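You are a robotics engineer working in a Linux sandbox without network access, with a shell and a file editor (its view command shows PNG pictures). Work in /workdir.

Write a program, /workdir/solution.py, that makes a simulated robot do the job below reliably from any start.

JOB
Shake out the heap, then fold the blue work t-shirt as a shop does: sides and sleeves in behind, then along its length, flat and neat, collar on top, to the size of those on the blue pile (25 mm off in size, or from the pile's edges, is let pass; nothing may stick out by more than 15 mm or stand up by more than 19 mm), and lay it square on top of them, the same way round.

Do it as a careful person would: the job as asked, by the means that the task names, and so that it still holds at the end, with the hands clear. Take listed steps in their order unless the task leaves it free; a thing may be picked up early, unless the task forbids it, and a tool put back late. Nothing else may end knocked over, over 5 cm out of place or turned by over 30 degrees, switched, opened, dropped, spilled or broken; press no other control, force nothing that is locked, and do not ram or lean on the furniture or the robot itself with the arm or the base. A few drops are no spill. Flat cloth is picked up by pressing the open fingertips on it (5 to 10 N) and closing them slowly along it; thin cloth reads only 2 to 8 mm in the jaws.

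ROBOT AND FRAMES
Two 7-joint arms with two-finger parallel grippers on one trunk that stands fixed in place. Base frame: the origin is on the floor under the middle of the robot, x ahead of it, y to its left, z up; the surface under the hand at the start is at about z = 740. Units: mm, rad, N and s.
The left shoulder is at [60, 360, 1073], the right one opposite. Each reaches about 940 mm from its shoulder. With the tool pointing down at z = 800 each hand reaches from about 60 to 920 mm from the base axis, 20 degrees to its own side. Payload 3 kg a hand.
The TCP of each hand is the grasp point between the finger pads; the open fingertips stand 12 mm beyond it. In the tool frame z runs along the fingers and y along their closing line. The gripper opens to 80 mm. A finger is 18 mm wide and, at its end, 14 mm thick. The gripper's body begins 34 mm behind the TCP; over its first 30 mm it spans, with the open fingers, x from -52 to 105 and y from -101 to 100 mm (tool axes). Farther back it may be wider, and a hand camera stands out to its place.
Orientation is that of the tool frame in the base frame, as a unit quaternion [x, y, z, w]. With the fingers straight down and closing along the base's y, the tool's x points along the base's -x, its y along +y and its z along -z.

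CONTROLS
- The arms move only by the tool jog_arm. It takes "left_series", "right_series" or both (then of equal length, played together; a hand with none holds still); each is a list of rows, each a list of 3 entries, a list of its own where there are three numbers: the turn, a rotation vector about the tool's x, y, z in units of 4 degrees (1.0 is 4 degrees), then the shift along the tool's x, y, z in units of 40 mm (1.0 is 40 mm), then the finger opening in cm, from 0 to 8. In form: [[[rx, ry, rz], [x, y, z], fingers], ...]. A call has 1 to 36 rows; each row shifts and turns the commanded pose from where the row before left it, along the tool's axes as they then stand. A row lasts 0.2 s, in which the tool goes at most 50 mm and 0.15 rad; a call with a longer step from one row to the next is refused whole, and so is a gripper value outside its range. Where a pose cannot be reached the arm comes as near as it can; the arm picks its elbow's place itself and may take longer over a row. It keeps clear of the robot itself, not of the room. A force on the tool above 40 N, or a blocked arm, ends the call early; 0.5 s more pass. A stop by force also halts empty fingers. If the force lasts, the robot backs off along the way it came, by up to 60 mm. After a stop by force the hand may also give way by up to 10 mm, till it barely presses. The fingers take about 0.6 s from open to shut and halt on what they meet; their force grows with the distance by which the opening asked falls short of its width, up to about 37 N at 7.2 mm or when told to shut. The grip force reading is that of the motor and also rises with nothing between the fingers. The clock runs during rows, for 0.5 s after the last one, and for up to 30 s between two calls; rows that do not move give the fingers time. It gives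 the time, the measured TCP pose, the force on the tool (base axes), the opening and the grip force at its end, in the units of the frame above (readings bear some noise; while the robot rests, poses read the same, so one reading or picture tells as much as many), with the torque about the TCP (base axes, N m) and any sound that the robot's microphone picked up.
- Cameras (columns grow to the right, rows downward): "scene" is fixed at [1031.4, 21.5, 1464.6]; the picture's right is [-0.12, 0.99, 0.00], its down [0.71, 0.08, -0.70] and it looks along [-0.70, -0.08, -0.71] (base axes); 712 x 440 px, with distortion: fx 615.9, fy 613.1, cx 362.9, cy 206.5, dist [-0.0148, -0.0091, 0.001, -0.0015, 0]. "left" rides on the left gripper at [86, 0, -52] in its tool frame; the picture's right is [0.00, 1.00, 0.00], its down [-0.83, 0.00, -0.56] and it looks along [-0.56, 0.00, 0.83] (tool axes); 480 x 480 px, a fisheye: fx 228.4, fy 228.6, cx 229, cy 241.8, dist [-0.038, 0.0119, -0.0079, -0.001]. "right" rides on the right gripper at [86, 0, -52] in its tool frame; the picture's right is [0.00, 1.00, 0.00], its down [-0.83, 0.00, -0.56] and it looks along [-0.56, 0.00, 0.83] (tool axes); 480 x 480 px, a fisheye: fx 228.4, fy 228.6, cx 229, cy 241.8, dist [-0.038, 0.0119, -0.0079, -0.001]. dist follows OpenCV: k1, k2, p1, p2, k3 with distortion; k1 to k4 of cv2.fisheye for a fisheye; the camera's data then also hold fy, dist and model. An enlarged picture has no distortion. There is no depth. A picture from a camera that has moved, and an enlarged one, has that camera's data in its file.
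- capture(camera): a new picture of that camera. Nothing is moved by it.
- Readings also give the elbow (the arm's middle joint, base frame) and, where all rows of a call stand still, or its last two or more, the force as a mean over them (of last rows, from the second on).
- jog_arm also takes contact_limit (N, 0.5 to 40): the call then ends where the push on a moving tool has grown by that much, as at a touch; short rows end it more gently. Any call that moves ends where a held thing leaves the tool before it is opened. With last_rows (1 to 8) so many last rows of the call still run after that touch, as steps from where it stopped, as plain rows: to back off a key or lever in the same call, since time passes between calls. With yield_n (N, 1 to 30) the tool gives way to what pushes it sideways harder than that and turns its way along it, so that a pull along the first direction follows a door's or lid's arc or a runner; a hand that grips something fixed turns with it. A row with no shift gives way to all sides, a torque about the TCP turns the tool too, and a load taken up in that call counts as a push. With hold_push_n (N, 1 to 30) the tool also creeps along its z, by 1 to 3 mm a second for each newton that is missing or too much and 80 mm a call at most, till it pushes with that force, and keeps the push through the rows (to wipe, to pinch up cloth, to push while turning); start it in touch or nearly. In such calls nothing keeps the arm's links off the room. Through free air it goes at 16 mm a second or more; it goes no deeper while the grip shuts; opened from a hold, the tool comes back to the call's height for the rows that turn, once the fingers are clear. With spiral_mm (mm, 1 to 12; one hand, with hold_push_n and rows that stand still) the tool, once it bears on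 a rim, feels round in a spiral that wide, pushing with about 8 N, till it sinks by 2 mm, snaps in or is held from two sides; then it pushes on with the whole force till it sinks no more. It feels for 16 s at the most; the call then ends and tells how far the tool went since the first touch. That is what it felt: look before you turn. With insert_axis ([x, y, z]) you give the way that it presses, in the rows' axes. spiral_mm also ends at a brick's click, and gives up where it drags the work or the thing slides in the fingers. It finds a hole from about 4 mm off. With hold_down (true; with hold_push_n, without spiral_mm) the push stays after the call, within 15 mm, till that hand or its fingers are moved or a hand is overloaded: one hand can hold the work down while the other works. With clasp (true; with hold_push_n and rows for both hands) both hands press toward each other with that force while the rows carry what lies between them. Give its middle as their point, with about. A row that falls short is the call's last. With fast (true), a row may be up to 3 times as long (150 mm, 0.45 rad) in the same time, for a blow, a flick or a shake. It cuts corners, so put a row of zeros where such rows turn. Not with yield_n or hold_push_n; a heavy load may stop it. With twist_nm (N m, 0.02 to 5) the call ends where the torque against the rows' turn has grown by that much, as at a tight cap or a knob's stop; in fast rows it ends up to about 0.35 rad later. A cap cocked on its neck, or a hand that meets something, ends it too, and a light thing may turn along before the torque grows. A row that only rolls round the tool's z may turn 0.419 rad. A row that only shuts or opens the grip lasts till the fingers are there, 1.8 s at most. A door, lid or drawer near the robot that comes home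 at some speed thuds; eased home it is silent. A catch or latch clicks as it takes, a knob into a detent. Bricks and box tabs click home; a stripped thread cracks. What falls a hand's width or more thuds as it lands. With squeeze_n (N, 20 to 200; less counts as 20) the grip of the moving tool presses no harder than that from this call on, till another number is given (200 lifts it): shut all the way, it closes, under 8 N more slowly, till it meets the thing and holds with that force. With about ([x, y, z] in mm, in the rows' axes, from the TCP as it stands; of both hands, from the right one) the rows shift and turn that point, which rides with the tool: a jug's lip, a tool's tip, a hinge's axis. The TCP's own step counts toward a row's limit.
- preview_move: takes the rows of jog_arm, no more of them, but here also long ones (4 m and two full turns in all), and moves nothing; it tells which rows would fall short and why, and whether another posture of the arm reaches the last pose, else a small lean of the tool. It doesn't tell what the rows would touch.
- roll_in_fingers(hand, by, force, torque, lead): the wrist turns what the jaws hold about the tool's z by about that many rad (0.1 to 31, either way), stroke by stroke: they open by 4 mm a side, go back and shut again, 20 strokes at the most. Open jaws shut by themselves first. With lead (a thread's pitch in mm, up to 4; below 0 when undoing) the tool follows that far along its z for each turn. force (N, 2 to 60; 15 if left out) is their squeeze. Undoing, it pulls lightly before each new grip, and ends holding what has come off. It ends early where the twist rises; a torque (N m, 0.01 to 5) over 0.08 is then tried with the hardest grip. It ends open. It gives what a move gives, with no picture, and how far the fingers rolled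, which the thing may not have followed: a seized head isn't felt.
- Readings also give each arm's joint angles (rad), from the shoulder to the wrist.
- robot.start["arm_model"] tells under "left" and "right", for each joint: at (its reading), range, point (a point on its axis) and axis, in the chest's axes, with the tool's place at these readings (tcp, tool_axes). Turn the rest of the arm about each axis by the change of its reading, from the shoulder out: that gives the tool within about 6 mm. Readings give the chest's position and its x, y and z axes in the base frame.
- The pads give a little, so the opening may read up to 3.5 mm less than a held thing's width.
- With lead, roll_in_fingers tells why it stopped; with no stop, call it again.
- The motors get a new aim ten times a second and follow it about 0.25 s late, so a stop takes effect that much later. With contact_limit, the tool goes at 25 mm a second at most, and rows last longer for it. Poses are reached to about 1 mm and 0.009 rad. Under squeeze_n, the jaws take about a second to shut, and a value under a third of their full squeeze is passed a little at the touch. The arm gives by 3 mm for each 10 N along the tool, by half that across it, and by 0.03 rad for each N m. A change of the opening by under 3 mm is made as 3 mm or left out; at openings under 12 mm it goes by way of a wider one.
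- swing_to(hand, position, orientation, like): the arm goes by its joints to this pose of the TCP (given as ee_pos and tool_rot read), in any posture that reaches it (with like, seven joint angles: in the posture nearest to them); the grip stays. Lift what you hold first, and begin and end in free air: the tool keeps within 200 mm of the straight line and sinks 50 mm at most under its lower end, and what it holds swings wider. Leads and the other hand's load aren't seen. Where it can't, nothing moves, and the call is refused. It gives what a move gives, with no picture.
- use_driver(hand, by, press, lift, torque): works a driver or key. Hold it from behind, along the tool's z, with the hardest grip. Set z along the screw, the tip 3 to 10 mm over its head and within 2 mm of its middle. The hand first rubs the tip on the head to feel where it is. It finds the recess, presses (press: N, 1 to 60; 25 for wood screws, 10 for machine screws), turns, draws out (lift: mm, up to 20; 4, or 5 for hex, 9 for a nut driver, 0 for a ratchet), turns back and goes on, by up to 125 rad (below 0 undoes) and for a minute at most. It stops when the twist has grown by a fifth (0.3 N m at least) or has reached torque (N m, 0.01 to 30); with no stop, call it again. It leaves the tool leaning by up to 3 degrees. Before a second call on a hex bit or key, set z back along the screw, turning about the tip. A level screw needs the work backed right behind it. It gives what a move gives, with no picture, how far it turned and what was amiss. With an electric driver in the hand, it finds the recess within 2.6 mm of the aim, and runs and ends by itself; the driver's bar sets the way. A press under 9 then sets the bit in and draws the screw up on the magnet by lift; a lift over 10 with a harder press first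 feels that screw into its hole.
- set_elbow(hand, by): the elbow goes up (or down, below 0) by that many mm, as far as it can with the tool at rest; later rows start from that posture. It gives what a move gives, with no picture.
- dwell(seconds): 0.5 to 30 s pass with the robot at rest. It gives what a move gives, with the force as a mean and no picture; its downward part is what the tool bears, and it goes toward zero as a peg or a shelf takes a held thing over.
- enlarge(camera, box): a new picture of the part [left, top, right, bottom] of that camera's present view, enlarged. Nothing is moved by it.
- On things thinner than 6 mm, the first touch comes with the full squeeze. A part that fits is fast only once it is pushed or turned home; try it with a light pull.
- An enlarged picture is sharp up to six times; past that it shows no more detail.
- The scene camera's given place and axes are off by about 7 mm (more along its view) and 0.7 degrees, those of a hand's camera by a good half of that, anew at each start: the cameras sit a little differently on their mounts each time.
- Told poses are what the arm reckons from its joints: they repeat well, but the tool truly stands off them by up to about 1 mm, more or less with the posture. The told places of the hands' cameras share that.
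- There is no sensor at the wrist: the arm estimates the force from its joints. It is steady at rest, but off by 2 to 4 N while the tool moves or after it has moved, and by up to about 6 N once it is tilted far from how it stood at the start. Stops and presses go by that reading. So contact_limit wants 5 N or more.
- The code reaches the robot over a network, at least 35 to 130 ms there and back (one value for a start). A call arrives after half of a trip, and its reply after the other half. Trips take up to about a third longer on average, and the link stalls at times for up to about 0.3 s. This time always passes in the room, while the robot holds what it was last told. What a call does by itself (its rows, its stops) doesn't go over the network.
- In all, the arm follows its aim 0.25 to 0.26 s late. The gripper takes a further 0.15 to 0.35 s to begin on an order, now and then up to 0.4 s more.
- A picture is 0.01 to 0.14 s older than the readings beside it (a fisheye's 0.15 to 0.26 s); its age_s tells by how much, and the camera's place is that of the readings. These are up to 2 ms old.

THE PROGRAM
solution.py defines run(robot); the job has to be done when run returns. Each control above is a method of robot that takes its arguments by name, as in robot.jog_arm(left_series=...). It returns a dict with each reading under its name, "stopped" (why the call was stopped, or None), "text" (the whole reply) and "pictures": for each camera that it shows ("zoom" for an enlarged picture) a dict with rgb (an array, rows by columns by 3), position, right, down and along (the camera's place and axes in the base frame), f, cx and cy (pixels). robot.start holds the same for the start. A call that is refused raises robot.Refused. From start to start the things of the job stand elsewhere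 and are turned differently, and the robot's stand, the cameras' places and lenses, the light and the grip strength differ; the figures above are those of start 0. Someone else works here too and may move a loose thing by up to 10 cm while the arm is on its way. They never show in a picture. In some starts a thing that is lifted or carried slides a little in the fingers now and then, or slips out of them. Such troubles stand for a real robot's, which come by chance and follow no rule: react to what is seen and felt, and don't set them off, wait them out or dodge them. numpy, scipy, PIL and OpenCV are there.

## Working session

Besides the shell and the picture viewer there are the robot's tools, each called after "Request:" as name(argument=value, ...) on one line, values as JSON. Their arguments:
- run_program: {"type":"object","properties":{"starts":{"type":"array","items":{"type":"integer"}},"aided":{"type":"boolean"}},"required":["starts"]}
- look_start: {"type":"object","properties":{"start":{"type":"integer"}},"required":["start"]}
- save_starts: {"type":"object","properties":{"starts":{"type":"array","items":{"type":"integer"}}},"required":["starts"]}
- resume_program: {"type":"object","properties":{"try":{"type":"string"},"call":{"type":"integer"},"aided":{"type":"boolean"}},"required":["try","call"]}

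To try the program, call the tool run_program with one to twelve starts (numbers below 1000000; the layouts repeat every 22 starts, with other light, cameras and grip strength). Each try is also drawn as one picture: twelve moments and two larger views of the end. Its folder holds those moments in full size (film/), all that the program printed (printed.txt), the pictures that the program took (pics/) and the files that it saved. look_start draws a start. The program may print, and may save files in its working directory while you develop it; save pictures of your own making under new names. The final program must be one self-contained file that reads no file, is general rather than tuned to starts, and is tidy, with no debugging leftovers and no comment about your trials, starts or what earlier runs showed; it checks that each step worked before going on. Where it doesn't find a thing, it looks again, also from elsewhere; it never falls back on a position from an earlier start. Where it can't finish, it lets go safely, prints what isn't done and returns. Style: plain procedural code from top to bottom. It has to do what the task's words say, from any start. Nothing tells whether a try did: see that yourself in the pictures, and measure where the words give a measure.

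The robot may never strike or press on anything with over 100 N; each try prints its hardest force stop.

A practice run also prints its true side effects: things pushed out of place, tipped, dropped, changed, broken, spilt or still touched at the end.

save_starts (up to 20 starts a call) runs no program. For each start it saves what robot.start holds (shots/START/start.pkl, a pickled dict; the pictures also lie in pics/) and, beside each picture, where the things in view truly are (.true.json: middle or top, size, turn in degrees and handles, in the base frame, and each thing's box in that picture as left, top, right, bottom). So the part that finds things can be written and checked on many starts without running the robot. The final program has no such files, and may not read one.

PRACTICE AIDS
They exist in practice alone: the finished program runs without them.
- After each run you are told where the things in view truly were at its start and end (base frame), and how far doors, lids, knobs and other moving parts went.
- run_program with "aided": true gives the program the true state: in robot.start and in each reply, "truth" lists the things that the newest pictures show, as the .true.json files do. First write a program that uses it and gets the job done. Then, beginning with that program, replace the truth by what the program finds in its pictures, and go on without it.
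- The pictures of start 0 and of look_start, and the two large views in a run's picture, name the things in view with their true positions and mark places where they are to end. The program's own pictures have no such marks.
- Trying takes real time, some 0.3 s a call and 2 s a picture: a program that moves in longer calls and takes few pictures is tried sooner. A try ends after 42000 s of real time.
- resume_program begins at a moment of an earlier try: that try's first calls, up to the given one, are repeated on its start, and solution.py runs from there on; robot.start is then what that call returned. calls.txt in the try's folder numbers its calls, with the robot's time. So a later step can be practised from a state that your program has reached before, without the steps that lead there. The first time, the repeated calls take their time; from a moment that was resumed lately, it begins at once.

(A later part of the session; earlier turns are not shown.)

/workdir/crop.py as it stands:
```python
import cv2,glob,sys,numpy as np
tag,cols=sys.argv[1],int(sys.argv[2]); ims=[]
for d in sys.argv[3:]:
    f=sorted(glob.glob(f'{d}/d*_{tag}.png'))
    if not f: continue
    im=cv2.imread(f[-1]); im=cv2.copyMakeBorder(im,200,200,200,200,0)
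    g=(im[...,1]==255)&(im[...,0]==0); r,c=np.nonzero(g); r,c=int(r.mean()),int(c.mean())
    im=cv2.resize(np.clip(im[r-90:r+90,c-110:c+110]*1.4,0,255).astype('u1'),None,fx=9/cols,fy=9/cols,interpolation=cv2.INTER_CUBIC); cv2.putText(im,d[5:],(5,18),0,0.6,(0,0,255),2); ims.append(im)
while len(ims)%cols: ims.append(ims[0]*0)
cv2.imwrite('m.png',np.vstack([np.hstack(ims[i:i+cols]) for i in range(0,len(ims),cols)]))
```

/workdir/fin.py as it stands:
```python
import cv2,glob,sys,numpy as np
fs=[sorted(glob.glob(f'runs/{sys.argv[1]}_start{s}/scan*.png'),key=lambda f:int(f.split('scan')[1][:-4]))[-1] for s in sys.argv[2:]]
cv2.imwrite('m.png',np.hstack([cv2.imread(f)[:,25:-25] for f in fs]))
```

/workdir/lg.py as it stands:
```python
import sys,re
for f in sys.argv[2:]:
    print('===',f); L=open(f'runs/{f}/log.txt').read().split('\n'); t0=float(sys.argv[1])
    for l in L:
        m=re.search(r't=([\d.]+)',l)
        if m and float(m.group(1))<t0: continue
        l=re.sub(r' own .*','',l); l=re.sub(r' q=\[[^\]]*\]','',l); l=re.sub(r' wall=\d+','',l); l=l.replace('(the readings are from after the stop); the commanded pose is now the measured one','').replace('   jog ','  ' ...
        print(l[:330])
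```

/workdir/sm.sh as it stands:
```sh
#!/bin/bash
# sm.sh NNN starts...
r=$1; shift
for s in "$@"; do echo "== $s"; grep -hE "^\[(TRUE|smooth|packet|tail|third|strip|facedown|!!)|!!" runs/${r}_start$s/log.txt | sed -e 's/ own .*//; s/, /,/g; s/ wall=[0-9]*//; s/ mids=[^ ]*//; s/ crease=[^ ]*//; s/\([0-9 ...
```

Request:
run_program(starts=[10,11,14,17,18,16], aided=true)

```text
start 10: the program ran to its end; ended at 481 s after 224 calls; force stops 0; side effects: none; picture: runs/032_start10/film.png
truly, at the start (base frame, mm): blue work t-shirt middle [624.0, 22.0, 784.0], its own corners (two of the hem, then the upper outer ends) [[612.0, 117.0, 744.0], [644.0, 12.0, 742.0], [493.0, 98.0, 752.0], [682.0, 93.0, 741.0]], the middle of its top edge [597.0, -90.0, 744.0], 12% lying open
truly, at the end (base frame, mm): blue work t-shirt middle [555.0, -781.0, 802.0], its own corners (two of the hem, then the upper outer ends) [[481.0, -872.0, 789.0], [692.0, -838.0, 807.0], [613.0, -750.0, 790.0], [594.0, -828.0, 812.0]], the middle of its top edge [735.0, -750.0, 789.0], 26% lying open; folded blue t-shirt middle [579.0, -756.0, 777.0], turned -91.0 degrees; folded blue t-shirt middle [596.0, -753.0, 757.0], turned -93.0 degrees; shirt board middle [586.0, -752.0, 744.0], turned -92.0 degrees

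start 11: the program ran to its end; ended at 387 s after 213 calls; force stops 0; side effects: none; picture: runs/032_start11/film.png
truly, at the start (base frame, mm): blue work t-shirt middle [519.0, -59.0, 784.0], its own corners (two of the hem, then the upper outer ends) [[538.0, 34.0, 744.0], [534.0, -75.0, 742.0], [418.0, 54.0, 752.0], [596.0, -10.0, 741.0]], the middle of its top edge [457.0, -157.0, 744.0], 12% lying open
truly, at the end (base frame, mm): blue work t-shirt middle [516.0, -804.0, 799.0], its own corners (two of the hem, then the upper outer ends) [[677.0, -740.0, 794.0], [670.0, -865.0, 798.0], [559.0, -770.0, 792.0], [517.0, -849.0, 799.0]], the middle of its top edge [680.0, -782.0, 795.0], 26% lying open; folded blue t-shirt middle [526.0, -791.0, 777.0], turned -89.0 degrees; folded blue t-shirt middle [543.0, -786.0, 757.0], turned -91.0 degrees; shirt board middle [532.0, -787.0, 744.0], turned -90.0 degrees

start 14: the program ran to its end; ended at 364 s after 208 calls; force stops 0; side effects: none; picture: runs/032_start14/film.png
truly, at the start (base frame, mm): blue work t-shirt middle [524.0, 99.0, 784.0], its own corners (two of the hem, then the upper outer ends) [[522.0, 194.0, 744.0], [542.0, 87.0, 742.0], [402.0, 188.0, 752.0], [589.0, 163.0, 741.0]], the middle of its top edge [484.0, -10.0, 744.0], 12% lying open
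truly, at the end (base frame, mm): blue work t-shirt middle [458.0, -677.0, 798.0], its own corners (two of the hem, then the upper outer ends) [[617.0, -630.0, 794.0], [608.0, -744.0, 809.0], [479.0, -636.0, 795.0], [486.0, -737.0, 801.0]], the middle of its top edge [613.0, -660.0, 794.0], 27% lying open; folded blue t-shirt middle [464.0, -666.0, 777.0], turned -88.0 degrees; folded blue t-shirt middle [481.0, -660.0, 757.0], turned -90.0 degrees; shirt board middle [470.0, -662.0, 744.0], turned -89.0 degrees

start 17: the program ran to its end; ended at 393 s after 216 calls; force stops 0; side effects: none; picture: runs/032_start17/film.png
truly, at the start (base frame, mm): blue work t-shirt middle [535.0, 73.0, 784.0], its own corners (two of the hem, then the upper outer ends) [[506.0, 164.0, 744.0], [556.0, 67.0, 742.0], [392.0, 123.0, 752.0], [579.0, 153.0, 741.0]], the middle of its top edge [529.0, -42.0, 744.0], 12% lying open
truly, at the end (base frame, mm): blue work t-shirt middle [472.0, -742.0, 798.0], its own corners (two of the hem, then the upper outer ends) [[639.0, -700.0, 794.0], [620.0, -835.0, 813.0], [514.0, -713.0, 792.0], [472.0, -781.0, 797.0]], the middle of its top edge [625.0, -752.0, 809.0], 28% lying open; folded blue t-shirt middle [477.0, -736.0, 777.0], turned -97.0 degrees; folded blue t-shirt middle [493.0, -738.0, 757.0], turned -99.0 degrees; shirt board middle [484.0, -733.0, 744.0], turned -98.0 degrees
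Setback: the shirt does not lie flat on the pile
Not done: the shirt does not lie neatly folded on the pile; the shirt does not lie flat on the pile

start 18: the program ran to its end; ended at 318 s after 164 calls; force stops 0; side effects: none; picture: runs/032_start18/film.png
truly, at the start (base frame, mm): blue work t-shirt middle [532.0, -8.0, 784.0], its own corners (two of the hem, then the upper outer ends) [[505.0, 83.0, 744.0], [553.0, -15.0, 742.0], [390.0, 44.0, 752.0], [578.0, 71.0, 741.0]], the middle of its top edge [524.0, -123.0, 744.0], 12% lying open
truly, at the end (base frame, mm): blue work t-shirt middle [463.0, -774.0, 797.0], its own corners (two of the hem, then the upper outer ends) [[624.0, -745.0, 793.0], [614.0, -841.0, 796.0], [510.0, -726.0, 796.0], [478.0, -830.0, 801.0]], the middle of its top edge [626.0, -786.0, 795.0], 28% lying open; folded blue t-shirt middle [474.0, -771.0, 777.0], turned -96.0 degrees; folded blue t-shirt middle [490.0, -773.0, 757.0], turned -98.0 degrees; shirt board middle [480.0, -767.0, 744.0], turned -97.0 degrees

start 16: the program ran to its end; ended at 357 s after 167 calls; force stops 0; side effects: none; picture: runs/032_start16/film.png
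truly, at the start (base frame, mm): blue work t-shirt middle [675.0, 2.0, 784.0], its own corners (two of the hem, then the upper outer ends) [[701.0, 94.0, 744.0], [689.0, -15.0, 742.0], [583.0, 122.0, 752.0], [756.0, 45.0, 741.0]], the middle of its top edge [606.0, -91.0, 744.0], 12% lying open
truly, at the end (base frame, mm): blue work t-shirt middle [609.0, -698.0, 798.0], its own corners (two of the hem, then the upper outer ends) [[775.0, -677.0, 794.0], [765.0, -774.0, 797.0], [647.0, -694.0, 792.0], [614.0, -759.0, 801.0]], the middle of its top edge [771.0, -709.0, 795.0], 27% lying open; folded blue t-shirt middle [622.0, -687.0, 777.0], turned -95.0 degrees; folded blue t-shirt middle [638.0, -690.0, 757.0], turned -98.0 degrees; shirt board middle [629.0, -684.0, 744.0], turned -97.0 degrees
```

```bash
cd /workdir && ./sm.sh 032 10 11 14 17 18 16 | grep -vE "^\[(tail|third)"; python3 t14.py 032; python3 fin.py 032 10 11 14 17 18 16; cp m.png m2.png; python3 crop.py packet 3 runs/032_start{10,11,14,17,18,16}
```

```text
== 10
[facedown] t=147.3 fit=[414,74,-86] miss=9.1 hemwidth=366.6 armpit=325.5 up=-90.0
[strip] t=167.2 widths=[258,264,268,270,268,270,274,270] length=680.3 up=-90.6
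[packet] t=241.4 size=[328,272] widths=[260,266,269,272,272,274,272,275] up=-91.7
[smooth] t=283.9 base=35.0 top=60.0 median=32.0 shorts=[-2,6] shift=[-3,41] box=[-172,-146,162,128]
[TRUE] t=283.9 top=59.0 centre=[-26,-25] corners=[[-143,111],[-160,-137],[140,-141],[142,124]] hem/cuffs=[[-97,-117],[119,-81],[28,5],[6,-71]] neck=[156,5]
[smooth] t=331.7 base=35.0 top=42.0 median=28.0 shorts=[-3,6] shift=[-3,39] box=[-166,-146,162,132]
[TRUE] t=331.7 top=44.0 centre=[-26,-24] corners=[[-143,112],[-161,-134],[137,-142],[144,125]] hem/cuffs=[[-97,-117],[117,-82],[31,6],[9,-71]] neck=[155,4]
[smooth] t=372.4 base=35.0 top=40.0 median=26.0 shorts=[-8,6] shift=[-2,37] box=[-166,-146,164,132]
[TRUE] t=372.4 top=42.0 centre=[-25,-24] corners=[[-152,103],[-159,-134],[138,-143],[144,126]] hem/cuffs=[[-97,-117],[117,-82],[33,6],[13,-71]] neck=[156,5]
[smooth] t=417.7 base=35.0 top=40.0 median=26.0 shorts=[-11,6] shift=[-0,34] box=[-166,-148,164,132]
[TRUE] t=417.7 top=42.0 centre=[-24,-24] corners=[[-152,103],[-159,-135],[138,-143],[144,126]] hem/cuffs=[[-97,-117],[115,-82],[34,5],[14,-72]] neck=[156,5]
[smooth] t=458.8 base=35.0 top=40.0 median=26.0 shorts=[-13,6] shift=[0,34] box=[-166,-148,166,132]
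[TRUE] t=458.8 top=41.0 centre=[-25,-25] corners=[[-141,115],[-157,-136],[137,-142],[143,126]] hem/cuffs=[[-98,-116],[112,-82],[33,7],[15,-72]] neck=[155,6]
[TRUE] t=476.6 top=41.0 centre=[-24,-25] corners=[[-142,114],[-155,-139],[139,-141],[142,128]] hem/cuffs=[[-96,-118],[114,-80],[34,7],[16,-72]] neck=[156,9]
== 11
[facedown] t=144.2 fit=[443,104,-91] miss=4.0 hemwidth=372.2 armpit=359.4 up=-90.0
[strip] t=164.7 widths=[266,270,272,274,274,273,272,282] length=685.2 up=-90.5
[packet] t=235.1 size=[354,273] widths=[280,272,272,272,272,274,274,276] up=-89.8
   jog t=244.1 rows=0 | l [346,-119,760] err=[3,4,-5] 0.7deg F=[-4,0,7] w=11.0 | r [558,-103,761] err=[-3,5,-5] 0.6deg F=[-1,0,4] w=16.8 !! stopped in row 6 (right hand): the held thing left the tool; the commanded pose is now the
[smooth] t=276.9 base=47.0 top=38.0 median=24.0 shorts=[-0,4] shift=[-2,14] box=[-166,-156,178,134]
[TRUE] t=276.9 top=40.0 centre=[-11,-13] corners=[[-154,126],[-152,-156],[161,-124],[150,117]] hem/cuffs=[[153,47],[140,-79],[34,20],[-11,-56]] neck=[154,3]
[smooth] t=296.1 base=47.0 top=38.0 median=22.0 shorts=[-1,6] shift=[-3,15] box=[-166,-156,178,136]
[TRUE] t=296.1 top=40.0 centre=[-11,-13] corners=[[-155,125],[-152,-156],[161,-124],[149,119]] hem/cuffs=[[152,47],[140,-79],[34,20],[-11,-56]] neck=[154,3]
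[smooth] t=307.0 base=47.0 top=38.0 median=22.0 shorts=[-1,6] shift=[-3,15] box=[-166,-156,178,136]
[TRUE] t=307.0 top=40.0 centre=[-11,-13] corners=[[-155,125],[-152,-156],[161,-124],[149,119]] hem/cuffs=[[152,47],[140,-79],[34,20],[-11,-56]] neck=[154,3]
[smooth] t=320.1 base=47.0 top=40.0 median=22.0 shorts=[-2,7] shift=[-3,15] box=[-166,-156,180,136]
[TRUE] t=320.1 top=40.0 centre=[-11,-13] corners=[[-155,125],[-152,-156],[161,-124],[149,119]] hem/cuffs=[[152,47],[140,-79],[34,20],[-11,-56]] neck=[154,3]
[smooth] t=361.8 base=47.0 top=32.0 median=20.0 shorts=[-2,5] shift=[-2,13] box=[-168,-154,174,138]
[TRUE] t=361.8 top=35.0 centre=[-11,-13] corners=[[-154,125],[-150,-155],[159,-129],[151,120]] hem/cuffs=[[153,47],[143,-78],[35,20],[-10,-58]] neck=[155,4]
[TRUE] t=382.4 top=35.0 centre=[-10,-13] corners=[[-156,123],[-149,-157],[161,-127],[149,121]] hem/cuffs=[[152,48],[143,-77],[33,20],[-10,-58]] neck=[154,6]
== 14
[facedown] t=146.3 fit=[419,187,-88] miss=4.3 hemwidth=346.1 armpit=354.1 up=-92.0
[strip] t=170.3 widths=[266,266,270,272,276,276,278,272] length=674.4 up=-92.1
[packet] t=244.8 size=[344,268] widths=[268,266,264,268,270,270,268,266] up=-90.0
[smooth] t=284.4 base=45.0 top=40.0 median=22.0 shorts=[-3,0] shift=[1,13] box=[-166,-156,168,136]
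[TRUE] t=284.4 top=46.0 centre=[-6,-11] corners=[[-161,119],[-151,-154],[167,-127],[156,131]] hem/cuffs=[[154,31],[141,-82],[17,33],[19,-72]] neck=[149,0]
[smooth] t=297.5 base=45.0 top=46.0 median=22.0 shorts=[-4,0] shift=[1,13] box=[-166,-156,168,136]
[TRUE] t=297.5 top=46.0 centre=[-6,-11] corners=[[-161,119],[-151,-154],[167,-127],[156,131]] hem/cuffs=[[154,31],[141,-82],[17,33],[19,-72]] neck=[149,0]
[smooth] t=316.9 base=45.0 top=46.0 median=22.0 shorts=[-4,1] shift=[0,13] box=[-166,-156,168,136]
[TRUE] t=316.9 top=46.0 centre=[-6,-11] corners=[[-159,119],[-151,-154],[167,-127],[156,132]] hem/cuffs=[[154,31],[141,-82],[16,30],[19,-72]] neck=[149,0]
[smooth] t=328.9 base=45.0 top=54.0 median=20.0 shorts=[-4,1] shift=[1,13] box=[-168,-156,168,138]
[TRUE] t=328.9 top=46.0 centre=[-6,-11] corners=[[-159,119],[-151,-154],[167,-127],[156,132]] hem/cuffs=[[154,31],[141,-82],[16,30],[19,-72]] neck=[149,0]
[smooth] t=340.6 base=45.0 top=38.0 median=20.0 shorts=[-4,1] shift=[1,13] box=[-168,-156,168,136]
[TRUE] t=340.6 top=46.0 centre=[-6,-11] corners=[[-159,119],[-151,-154],[167,-127],[156,132]] hem/cuffs=[[154,31],[141,-82],[16,30],[19,-72]] neck=[149,0]
[TRUE] t=360.6 top=46.0 centre=[-6,-11] corners=[[-159,120],[-151,-154],[167,-128],[157,132]] hem/cuffs=[[154,31],[141,-83],[16,29],[20,-72]] neck=[149,1]
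== 17
[facedown] t=135.7 fit=[442,160,-91] miss=6.6 hemwidth=355.7 armpit=355.8 up=-92.2
[strip] t=163.3 widths=[276,276,280,280,284,282,282,278] length=674.8 up=-92.1
[packet] t=230.5 size=[337,277] widths=[277,276,277,277,277,276,276,279] up=-86.2
[smooth] t=271.7 base=47.0 top=42.0 median=22.0 shorts=[-2,-3] shift=[2,18] box=[-166,-150,178,140]
[TRUE] t=271.7 top=60.0 centre=[-3,-7] corners=[[-158,140],[-143,-149],[165,-133],[164,131]] hem/cuffs=[[159,53],[154,-82],[34,27],[1,-44]] neck=[149,-1]
[smooth] t=299.7 base=47.0 top=36.0 median=20.0 shorts=[-0,-1] shift=[0,20] box=[-166,-150,174,142]
[TRUE] t=299.7 top=60.0 centre=[-5,-7] corners=[[-161,140],[-147,-148],[164,-133],[162,135]] hem/cuffs=[[157,53],[153,-82],[33,27],[0,-45]] neck=[148,0]
[smooth] t=319.2 base=47.0 top=38.0 median=20.0 shorts=[-0,-0] shift=[0,20] box=[-168,-152,174,144]
[TRUE] t=319.2 top=60.0 centre=[-5,-7] corners=[[-159,140],[-147,-148],[164,-133],[162,136]] hem/cuffs=[[157,53],[153,-82],[33,27],[0,-45]] neck=[148,0]
[smooth] t=340.2 base=47.0 top=38.0 median=20.0 shorts=[-0,0] shift=[-0,20] box=[-166,-150,174,144]
[TRUE] t=340.2 top=59.0 centre=[-5,-7] corners=[[-159,140],[-147,-148],[164,-133],[162,136]] hem/cuffs=[[157,53],[153,-82],[33,27],[0,-45]] neck=[148,1]
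[smooth] t=360.2 base=47.0 top=38.0 median=18.0 shorts=[-0,2] shift=[-1,20] box=[-168,-150,174,146]
[TRUE] t=360.2 top=59.0 centre=[-5,-6] corners=[[-160,139],[-147,-148],[164,-133],[161,137]] hem/cuffs=[[157,54],[153,-82],[33,27],[0,-45]] neck=[148,1]
[!! setback the shirt does not lie flat on the pile setback] t=360.2
[TRUE] t=389.6 top=59.0 centre=[-4,-7] corners=[[-145,-150],[165,-132],[161,138],[-161,138]] hem/cuffs=[[156,55],[154,-81],[34,27],[1,-45]] neck=[149,2]
== 18
[facedown] t=133.3 fit=[451,119,-90] miss=3.0 hemwidth=371.0 armpit=370.6 up=-90.7
[strip] t=152.8 widths=[270,270,270,270,274,275,281,276] length=683.7 up=-91.1
[packet] t=217.4 size=[353,280] widths=[280,287,285,282,280,278,272,271] up=-87.3
[smooth] t=254.0 base=49.0 top=32.0 median=20.0 shorts=[5,11] shift=[-8,11] box=[-166,-148,172,140]
[TRUE] t=254.0 top=37.0 centre=[-11,-4] corners=[[-159,136],[-156,-148],[161,-131],[158,129]] hem/cuffs=[[147,39],[146,-58],[31,47],[9,-57]] neck=[148,0]
[smooth] t=292.2 base=49.0 top=28.0 median=18.0 shorts=[-4,7] shift=[-2,5] box=[-168,-146,172,140]
[TRUE] t=292.2 top=31.0 centre=[-11,-4] corners=[[-164,134],[-155,-149],[161,-133],[158,129]] hem/cuffs=[[147,38],[146,-58],[32,48],[10,-58]] neck=[153,-1]
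[TRUE] t=313.1 top=31.0 centre=[-11,-4] corners=[[-153,-151],[163,-131],[156,132],[-167,132]] hem/cuffs=[[146,42],[147,-55],[31,49],[10,-58]] neck=[153,1]
== 16
[facedown] t=148.5 fit=[535,186,-91] miss=4.7 hemwidth=370.6 armpit=364.2 up=-90.6
[strip] t=171.6 widths=[276,274,274,272,272,266,266,264] length=686.7 up=-90.5
   jog t=181.1 rows=0 | r [432,190,756] err=[0,0,-4] 0.1deg F=[1,-1,4] w=11.8 | l [666,180,756] err=[0,-1,-4] 0.5deg F=[-1,0,5] w=11.4 !! stopped in row 6 (right hand): the held thing left the tool; the commanded pose is now the m
[packet] t=245.3 size=[351,279] widths=[279,274,276,278,278,280,280,280] up=-91.5
[smooth] t=288.1 base=47.0 top=38.0 median=22.0 shorts=[4,-3] shift=[0,11] box=[-166,-150,170,138]
[TRUE] t=288.1 top=41.0 centre=[-13,-12] corners=[[-163,138],[-163,-150],[151,-146],[160,122]] hem/cuffs=[[151,27],[148,-70],[24,-4],[-1,-71]] neck=[147,-6]
[smooth] t=330.6 base=47.0 top=28.0 median=20.0 shorts=[3,-6] shift=[1,10] box=[-168,-148,166,138]
[TRUE] t=330.6 top=32.0 centre=[-12,-12] corners=[[-164,138],[-163,-150],[152,-147],[161,120]] hem/cuffs=[[151,25],[150,-72],[25,-4],[-1,-72]] neck=[149,-7]
[TRUE] t=351.2 top=32.0 centre=[-12,-12] corners=[[-165,-149],[150,-150],[160,121],[-161,140]] hem/cuffs=[[152,23],[150,-74],[26,-5],[-2,-72]] neck=[150,-9]
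032_start10  aim 73 tip-neck -12 hemw ['5.0', '4.3'] L 328.4 hem [44 59] spot [32. 40.] w ['8.3', '7.6'] ['4.7', '7.2'] top [59, 41]
032_start11  aim 79 tip-neck -27 hemw ['3.9', '4.6'] L 354.3 hem [20 34] spot [24. 38.] w ['8.1', '9.2'] ['7.1', '8.3'] top [40, 35]
032_start14  aim 75 tip-neck -19 hemw ['4.2', '6.5'] L 344.0 hem [21 23] spot [28. 40.] w ['8.0', '8.2'] ['7.0', '7.7'] top [46, 46]
032_start16  aim 77 tip-neck -23 hemw ['4.2', '3.8'] L 351.3 hem [33 28] spot [39. 35.] w ['7.6', '7.2'] ['7.2', '6.8'] top [41, 32]
032_start17  aim 77 tip-neck -20 hemw ['4.4', '6.9'] L 337.1 hem [12 33] spot [27. 53.] w ['10.3', '9.9'] ['8.1', '8.7'] top [60, 59]
032_start18  aim 75 tip-neck -19 hemw ['6.8', '3.8'] L 353.0 hem [24 33] spot [31. 39.] w ['7.4', '8.6'] ['6.6', '7.9'] top [37, 31]
```

View /workdir/m2.png

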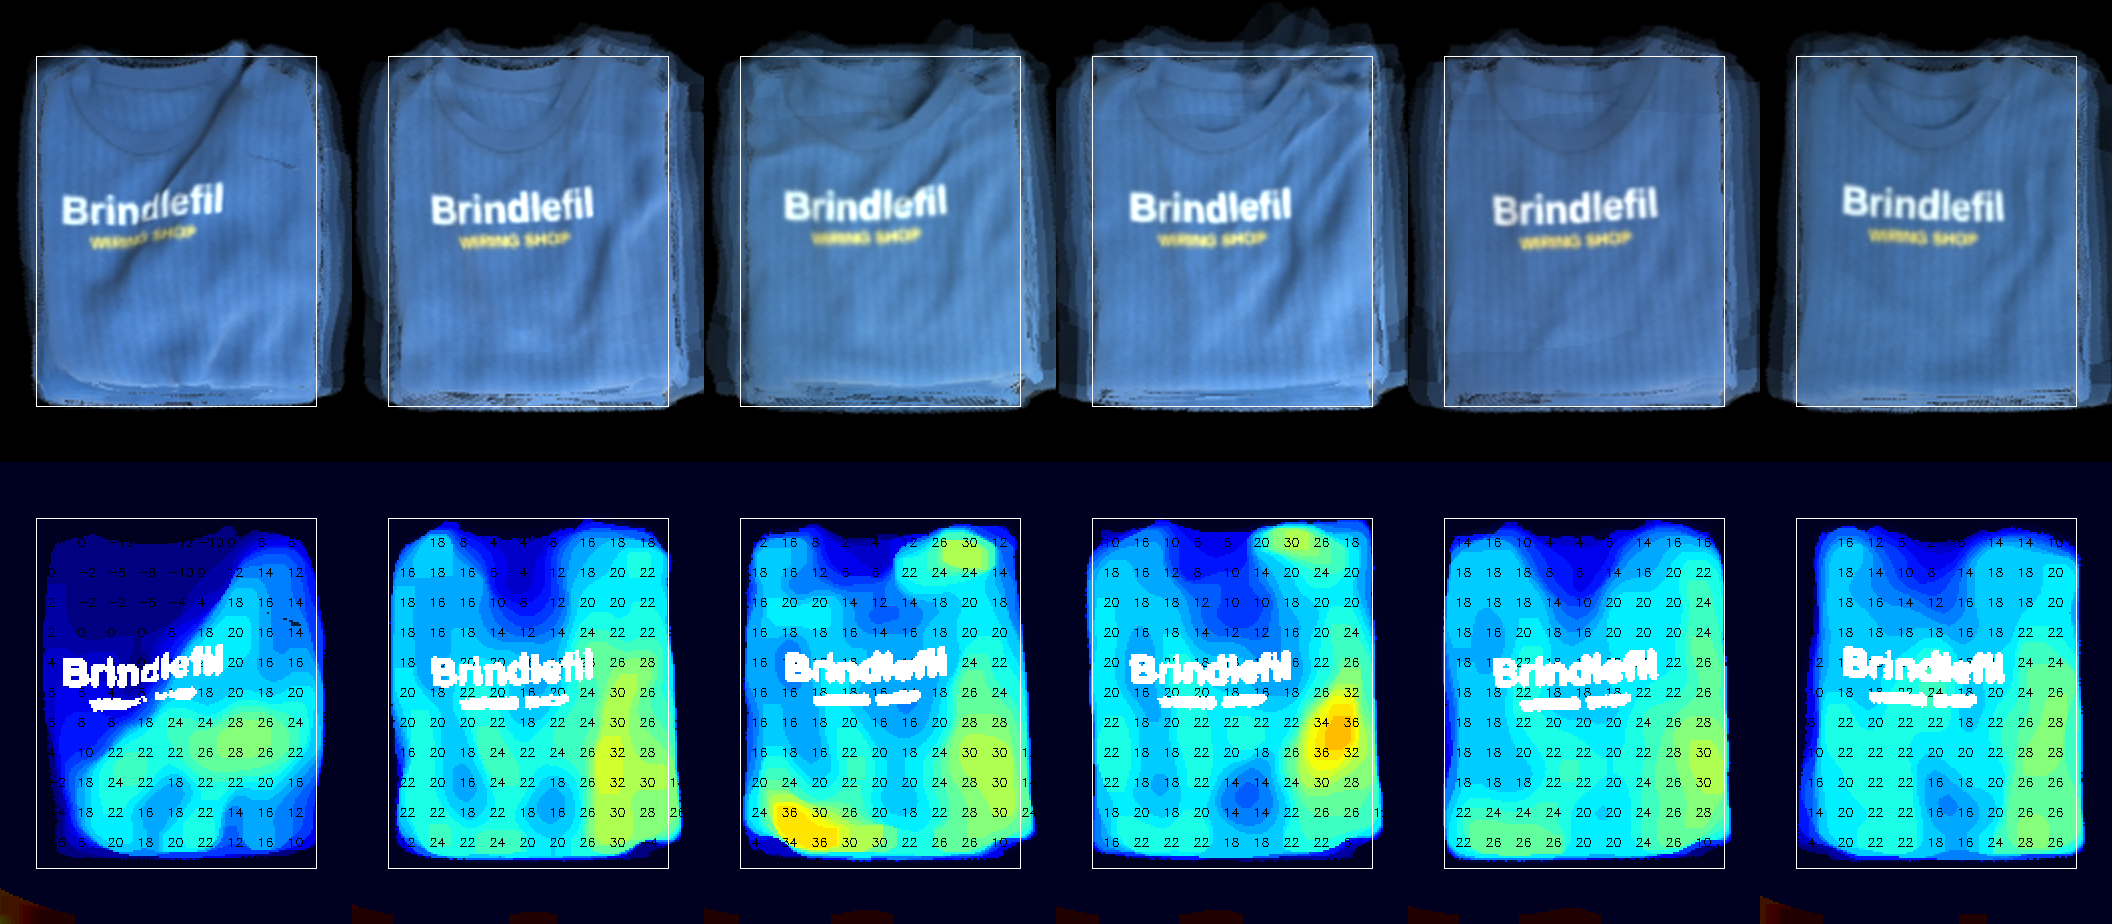

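```bash
cd /workdir && python3 lg.py 250 031_start1 | cut -c1-220 | grep -vE "w=(79|80)\.[0-9] $" | head -70
```

```text
=== 031_start1
  t=255.4 rows=7 | l [355,-122,765] err=[0,1,0] 0.2deg F=[-1,2,0] w=69.8 | r [572,-124,765] err=[-2,0,-2] 0.5deg F=[1,0,1] w=69.1 
  t=260.4 rows=0 | l [356,-120,760] err=[1,2,-5] 0.2deg F=[-2,5,10] w=9.9 | r [570,-122,758] err=[-3,2,-9] 0.3deg F=[-1,-1,9] w=3.1 
[pinched] t=260.4
  t=261.9 rows=4 | l [358,-97,848] err=[0,1,-4] 0.2deg F=[0,3,1] w=7.4 | r [571,-105,850] err=[-1,0,-2] 0.2deg F=[0,-1,0] w=2.8 
[lifted] t=261.9
  t=263.9 rows=3 | l [356,-124,770] err=[-1,-1,2] 0.3deg F=[-1,-1,4] w=7.8 | r [572,-128,768] err=[1,1,0] 0.4deg F=[-1,-1,3] w=2.8 
  t=267.3 rows=4 | l [357,-123,769] err=[0,0,1] 0.3deg F=[-1,0,-1] w=39.7 | r [572,-130,768] err=[1,0,0] 0.4deg F=[-1,0,1] w=39.7 
  t=268.6 rows=3 | l [355,-153,859] err=[-1,0,1] 0.3deg F=[-2,1,0] w=39.7 | r [570,-160,858] err=[0,0,0] 0.2deg F=[0,-1,2] w=39.7 
  t=270.1 rows=4 | l [356,-101,767] err=[0,0,2] 0.4deg F=[-1,-2,5] w=69.4 | r [575,-102,766] err=[1,0,-1] 0.2deg F=[1,-1,2] w=69.8 
  t=277.1 rows=0 | l [356,-100,761] err=[0,0,-4] 0.4deg F=[1,-2,8] w=3.4 | r [573,-100,760] err=[-1,2,-6] 0.3deg F=[-1,-1,8] w=9.3 
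[pinched] t=277.1
  t=278.5 rows=4 | l [359,-74,848] err=[0,2,-4] 0.5deg F=[0,2,0] w=3.4 | r [571,-82,849] err=[-1,1,-3] 0.3deg F=[-1,-1,0] w=8.7 
[lifted] t=278.5
  t=279.7 rows=3 | l [357,-101,768] err=[0,0,0] 0.3deg F=[-2,1,1] w=3.4 | r [572,-107,769] err=[1,0,1] 0.2deg F=[0,0,3] w=8.7 
  t=285.9 rows=4 | l [357,-102,769] err=[0,-1,1] 0.3deg F=[-1,0,2] w=40.3 | r [572,-108,768] err=[0,0,0] 0.1deg F=[0,1,0] w=39.7 
  t=287.3 rows=3 | l [356,-131,859] err=[-1,0,1] 0.4deg F=[-1,0,-2] w=40.3 | r [571,-138,857] err=[0,-1,-1] 0.2deg F=[0,-1,2] w=39.7 
  t=288.7 rows=4 | l [357,-87,767] err=[1,0,1] 0.1deg F=[-2,-1,2] w=70.1 | r [575,-88,768] err=[1,0,2] 0.3deg F=[-2,-1,7] w=69.4 
  t=293.1 rows=0 | l [358,-86,762] err=[1,0,-4] 0.3deg F=[1,-1,8] w=7.1 | r [574,-86,763] err=[0,2,-3] 0.3deg F=[-2,0,10] w=8.1 
[pinched] t=293.1
  t=294.5 rows=4 | l [359,-62,849] err=[1,0,-3] 0.7deg F=[-2,-1,-1] w=7.1 | r [572,-69,849] err=[-1,-1,-3] 0.1deg F=[0,-1,1] w=7.8 
[lifted] t=294.5
  t=299.9 rows=23 | l [278,-288,1090] err=[0,2,2] 0.3deg F=[2,1,-2] w=6.8 | r [291,-504,1089] err=[1,0,0] 0.3deg F=[0,0,0] w=7.4 
[over] t=299.9
  t=305.0 rows=21 | l [569,-274,815] err=[1,-2,2] 0.3deg F=[0,2,1] w=6.8 | r [583,-486,816] err=[3,1,3] 0.5deg F=[0,-1,7] w=7.4 
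[down] t=305.0
  t=307.8 rows=4 | l [568,-274,814] err=[0,-2,1] 0.2deg F=[0,0,1] w=29.8 | r [582,-486,814] err=[2,0,1] 0.5deg F=[1,-1,2] w=29.4 
  t=309.2 rows=4 | l [614,-272,933] err=[0,-2,0] 0.2deg F=[1,-1,0] w=29.8 | r [627,-484,933] err=[1,0,0] 0.3deg F=[0,1,1] w=29.4 
[!! setback the topmost shirt does not lie face up setback] t=320.9
  t=324.0 rows=4 | l [480,251,1079] err=[0,0,0] 0.0deg F=[0,-1,-2] w=59.8 | r [606,-293,1003] err=[0,0,0] 0.0deg F=[0,0,0] w=60.1 
  t=325.0 rows=2 | l [482,252,1139] err=[1,0,0] 0.2deg F=[1,0,-2] w=59.8 | r [607,-293,1062] err=[0,0,-1] 0.2deg F=[-1,0,1] w=60.1 
[!! now test clearing] t=329.4
  t=332.7 rows=12 | l [503,-274,820] err=[4,1,-2] 0.5deg F=[3,-1,-1] w=59.5 
  t=341.9 rows=0 | l [503,-276,803] err=[1,-2,-16] 0.8deg F=[0,-2,8] w=7.1 
[pinched] t=341.9
  t=343.2 rows=5 | l [504,-276,968] err=[0,0,-84] 4.3deg F=[-1,0,-2] w=0.0 !! stopped in row 4 (left hand): the held thing left the tool; the commanded pose is now the measured one
  t=346.4 rows=4 | l [503,-276,968] err=[0,0,0] 0.1deg F=[-1,1,-1] w=60.1 | r [450,-700,1085] err=[-1,-1,0] 0.0deg F=[-1,0,1] w=60.1 
  t=348.2 rows=2 | l [504,-276,1027] err=[0,0,-1] 0.2deg F=[0,-1,-1] w=60.1 | r [451,-699,1144] err=[0,-1,-1] 0.0deg F=[-1,0,0] w=60.1 
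[pile] t=355.3 centre=[453.6,-397.0] yaw=2.5 size=[393.9,308.0] true=[([481,-393,777],2.0),([497,-381,757],1.0),([488,-384,744],2.0)]
[pile] t=374.2 centre=[483.0,-786.1] yaw=3.5 size=[386.1,308.8] true=[([508,-781,777],4.0),([524,-766,757],2.0),([516,-772,744],4.0)]
[pushed] t=374.2 off=[11.9,-11.8] yaw=3.5 home_yaw=-3.9
[!! setback the shirt was not found setback] t=384.8
  t=386.9 rows=4 | l [450,481,1054] err=[0,0,0] 0.0deg F=[1,1,-2] w=60.1 | r [441,87,1081] err=[0,0,0] 0.0deg F=[0,0,2] w=60.1 
  t=387.9 rows=2 | l [450,481,1113] err=[0,0,-1] 0.3deg F=[0,-1,-1] w=60.1 | r [441,88,1140] err=[0,1,0] 0.2deg F=[-1,0,-1] w=60.1 
[!! setback the shirt was not found setback] t=401.8
  t=403.9 rows=4 | l [450,480,1052] err=[0,0,0] 0.0deg F=[0,-1,-1] w=60.1 | r [441,88,1081] err=[0,0,0] 0.1deg F=[0,-1,1] w=60.1 
  t=404.9 rows=2 | l [450,480,1112] err=[0,0,0] 0.1deg F=[0,-2,-1] w=60.1 | r [441,88,1142] err=[1,0,0] 0.4deg F=[-1,-1,2] w=60.1 
[!! setback the shirt was not found setback] t=419.1
  t=421.1 rows=4 | l [451,480,1052] err=[0,0,0] 0.0deg F=[0,0,-3] w=60.1 | r [441,87,1083] err=[0,0,0] 0.0deg F=[0,0,1] w=60.1 
  t=422.1 rows=2 | l [450,480,1112] err=[-1,0,0] 0.4deg F=[-1,-1,-1] w=60.1 | r [441,87,1142] err=[0,0,0] 0.2deg F=[1,-1,0] w=60.1 
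[!! setback the shirt was not found setback] t=436.2
  t=438.2 rows=4 | l [450,480,1052] err=[0,0,0] 0.0deg F=[1,-1,0] w=60.1 | r [441,88,1083] err=[0,0,0] 0.0deg F=[-1,-1,2] w=60.1 
  t=439.2 rows=2 | l [450,480,1112] err=[1,0,0] 0.1deg F=[-1,-2,-1] w=60.1 | r [441,87,1142] err=[0,0,-1] 0.2deg F=[0,0,0] w=60.1 
```

View /workdir/m.png

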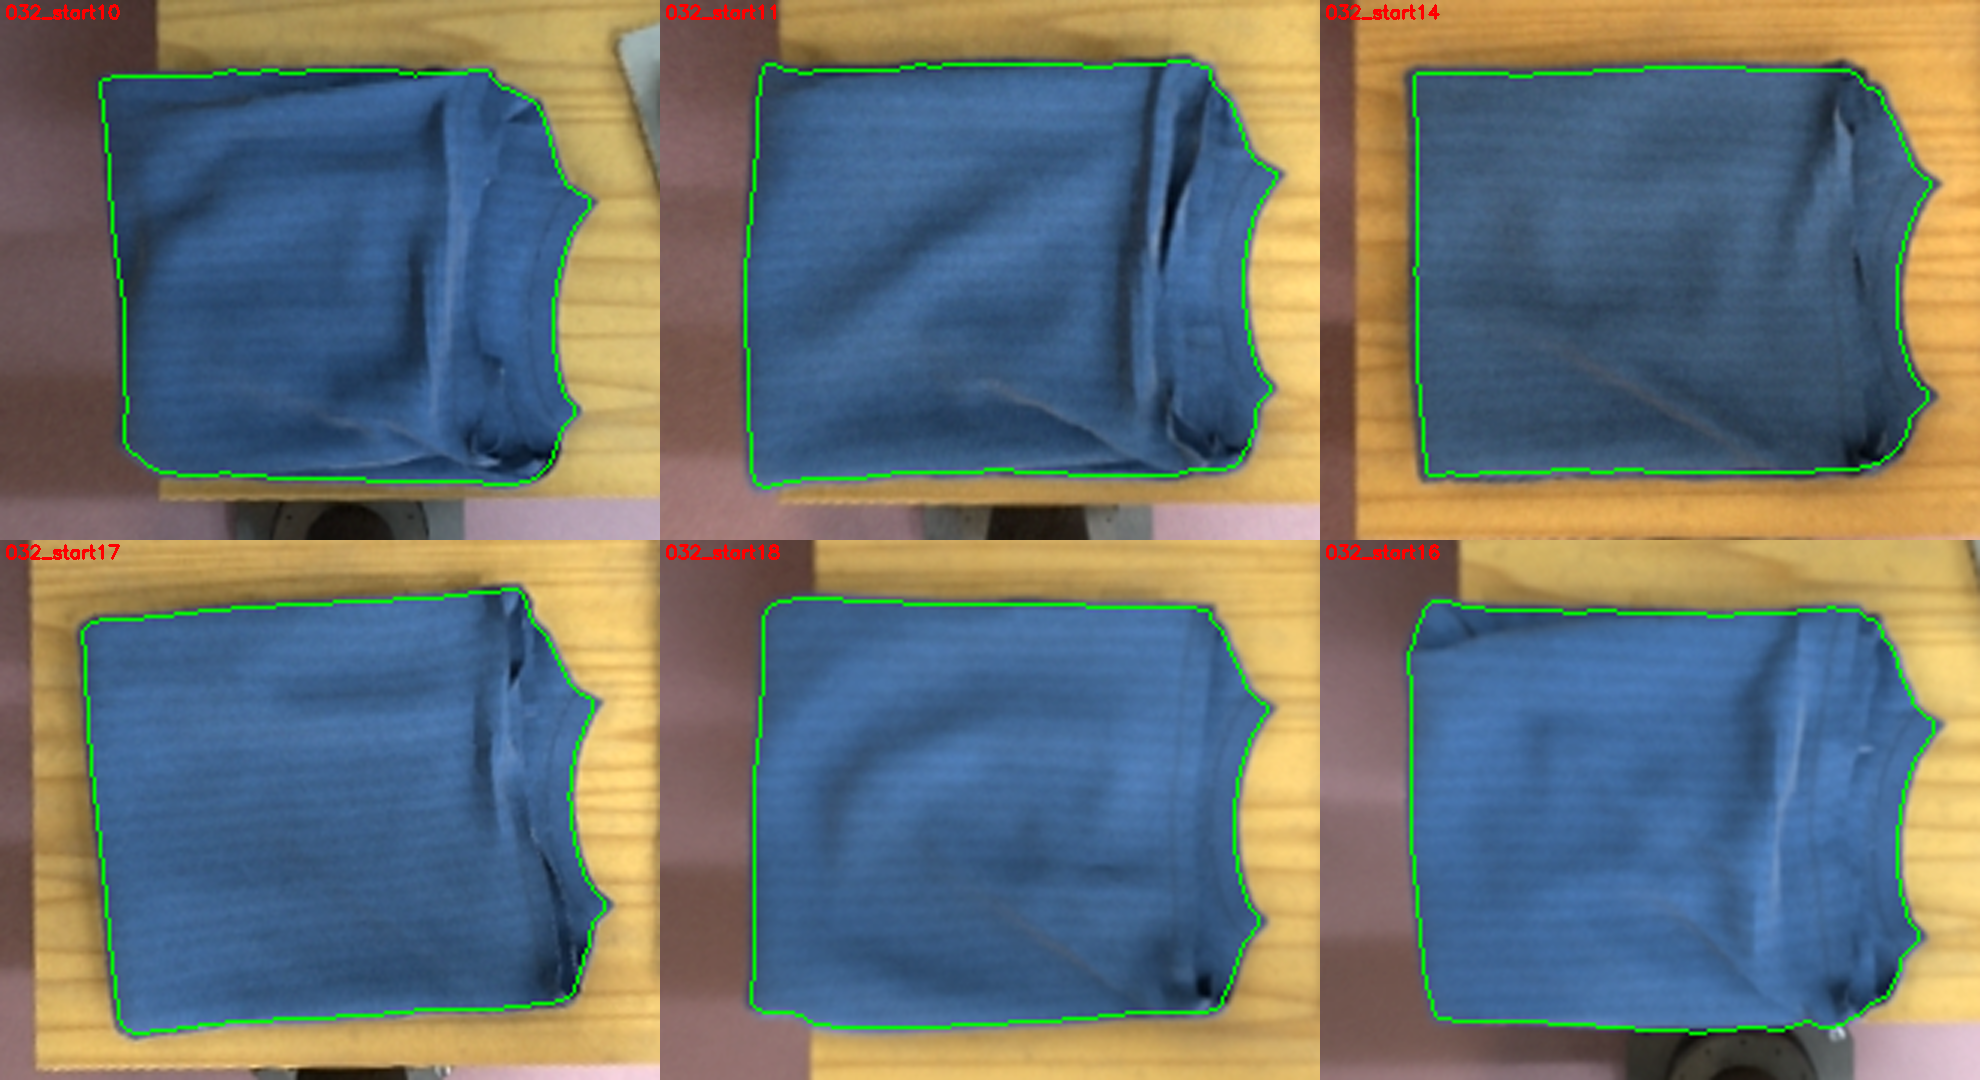

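```bash
cd /workdir && cat > raw.py <<'E'
import cv2,glob,sys,pickle,numpy as np
rows=[]
for a in sys.argv[1:]:
    d,n=a.split(':'); f=sorted(glob.glob(f'runs/{d}/views_pile*.pkl'))[int(n)]
    P=pickle.load(open(f,'rb'))[0]; ims=[]
    for k in (0,2,3,5):
        im=np.clip(P[k]['raw'][::-1,::-1,::-1]*1.35,0,255).astype('u1'); im=im[110:400,60:440] if k<3 else im[170:460,60:440]
        im=cv2.resize(im,None,fx=1.3,fy=1.3,interpolation=cv2.INTER_CUBIC); cv2.putText(im,a,(5,18),0,0.6,(0,0,255),2); ims.append(im)
    rows.append(np.hstack(ims))
cv2.imwrite('m2.png',np.vstack(rows))
E
python3 raw.py 032_start14:-1 032_start17:1 032_start17:-1; ls old runs | head -120 | tr '\n' ' '
```

```text
old: src009 src011 src017 src025 src026 src027 src028 src029  runs: 004_start0 005_start0 005_start22 005_start44 006_start0 006_start1 006_start10 006_start11 006_start2 006_start3 006_start4 006_start5 006_start6 006_start7 006_start8 006_start9 007_start0 007_start1 007_start2 007_start3 007_start5 007_start6 008_start7 009_start0 009_start1 009_start2 009_start3 009_start5 009_start6 010_start0 010_start1 010_start3 010_start4 010_start5 010_start8 011_start0 011_start1 011_start2 011_start3 011_start5 011_start6 012_start3 013_start3 014_start3 015_start3 016_start3 017_start0 017_start1 017_start10 017_start11 017_start2 017_start3 017_start4 017_start5 017_start6 017_start7 017_start8 017_start9 018_start0 018_start10 018_start4 018_start5 018_start7 018_start8 019_start0 019_start1 019_start10 019_start4 019_start5 019_start8 020_start0 020_start1 020_start10 020_start4 020_start5 020_start8 021_start0 021_start1 021_start10 021_start4 021_start5 021_start8 022_start0 022_start12 022_start13 022_start14 022_start15 022_start16 022_start17 022_start18 022_start19 022_start4 022_start5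 022_start8 023_start12 023_start14 023_start15 023_start18 023_start19 023_start2 023_start20 023_start21 023_start4 023_start5 023_start7 023_start9 024_start11 024_start12 024_start2 
```

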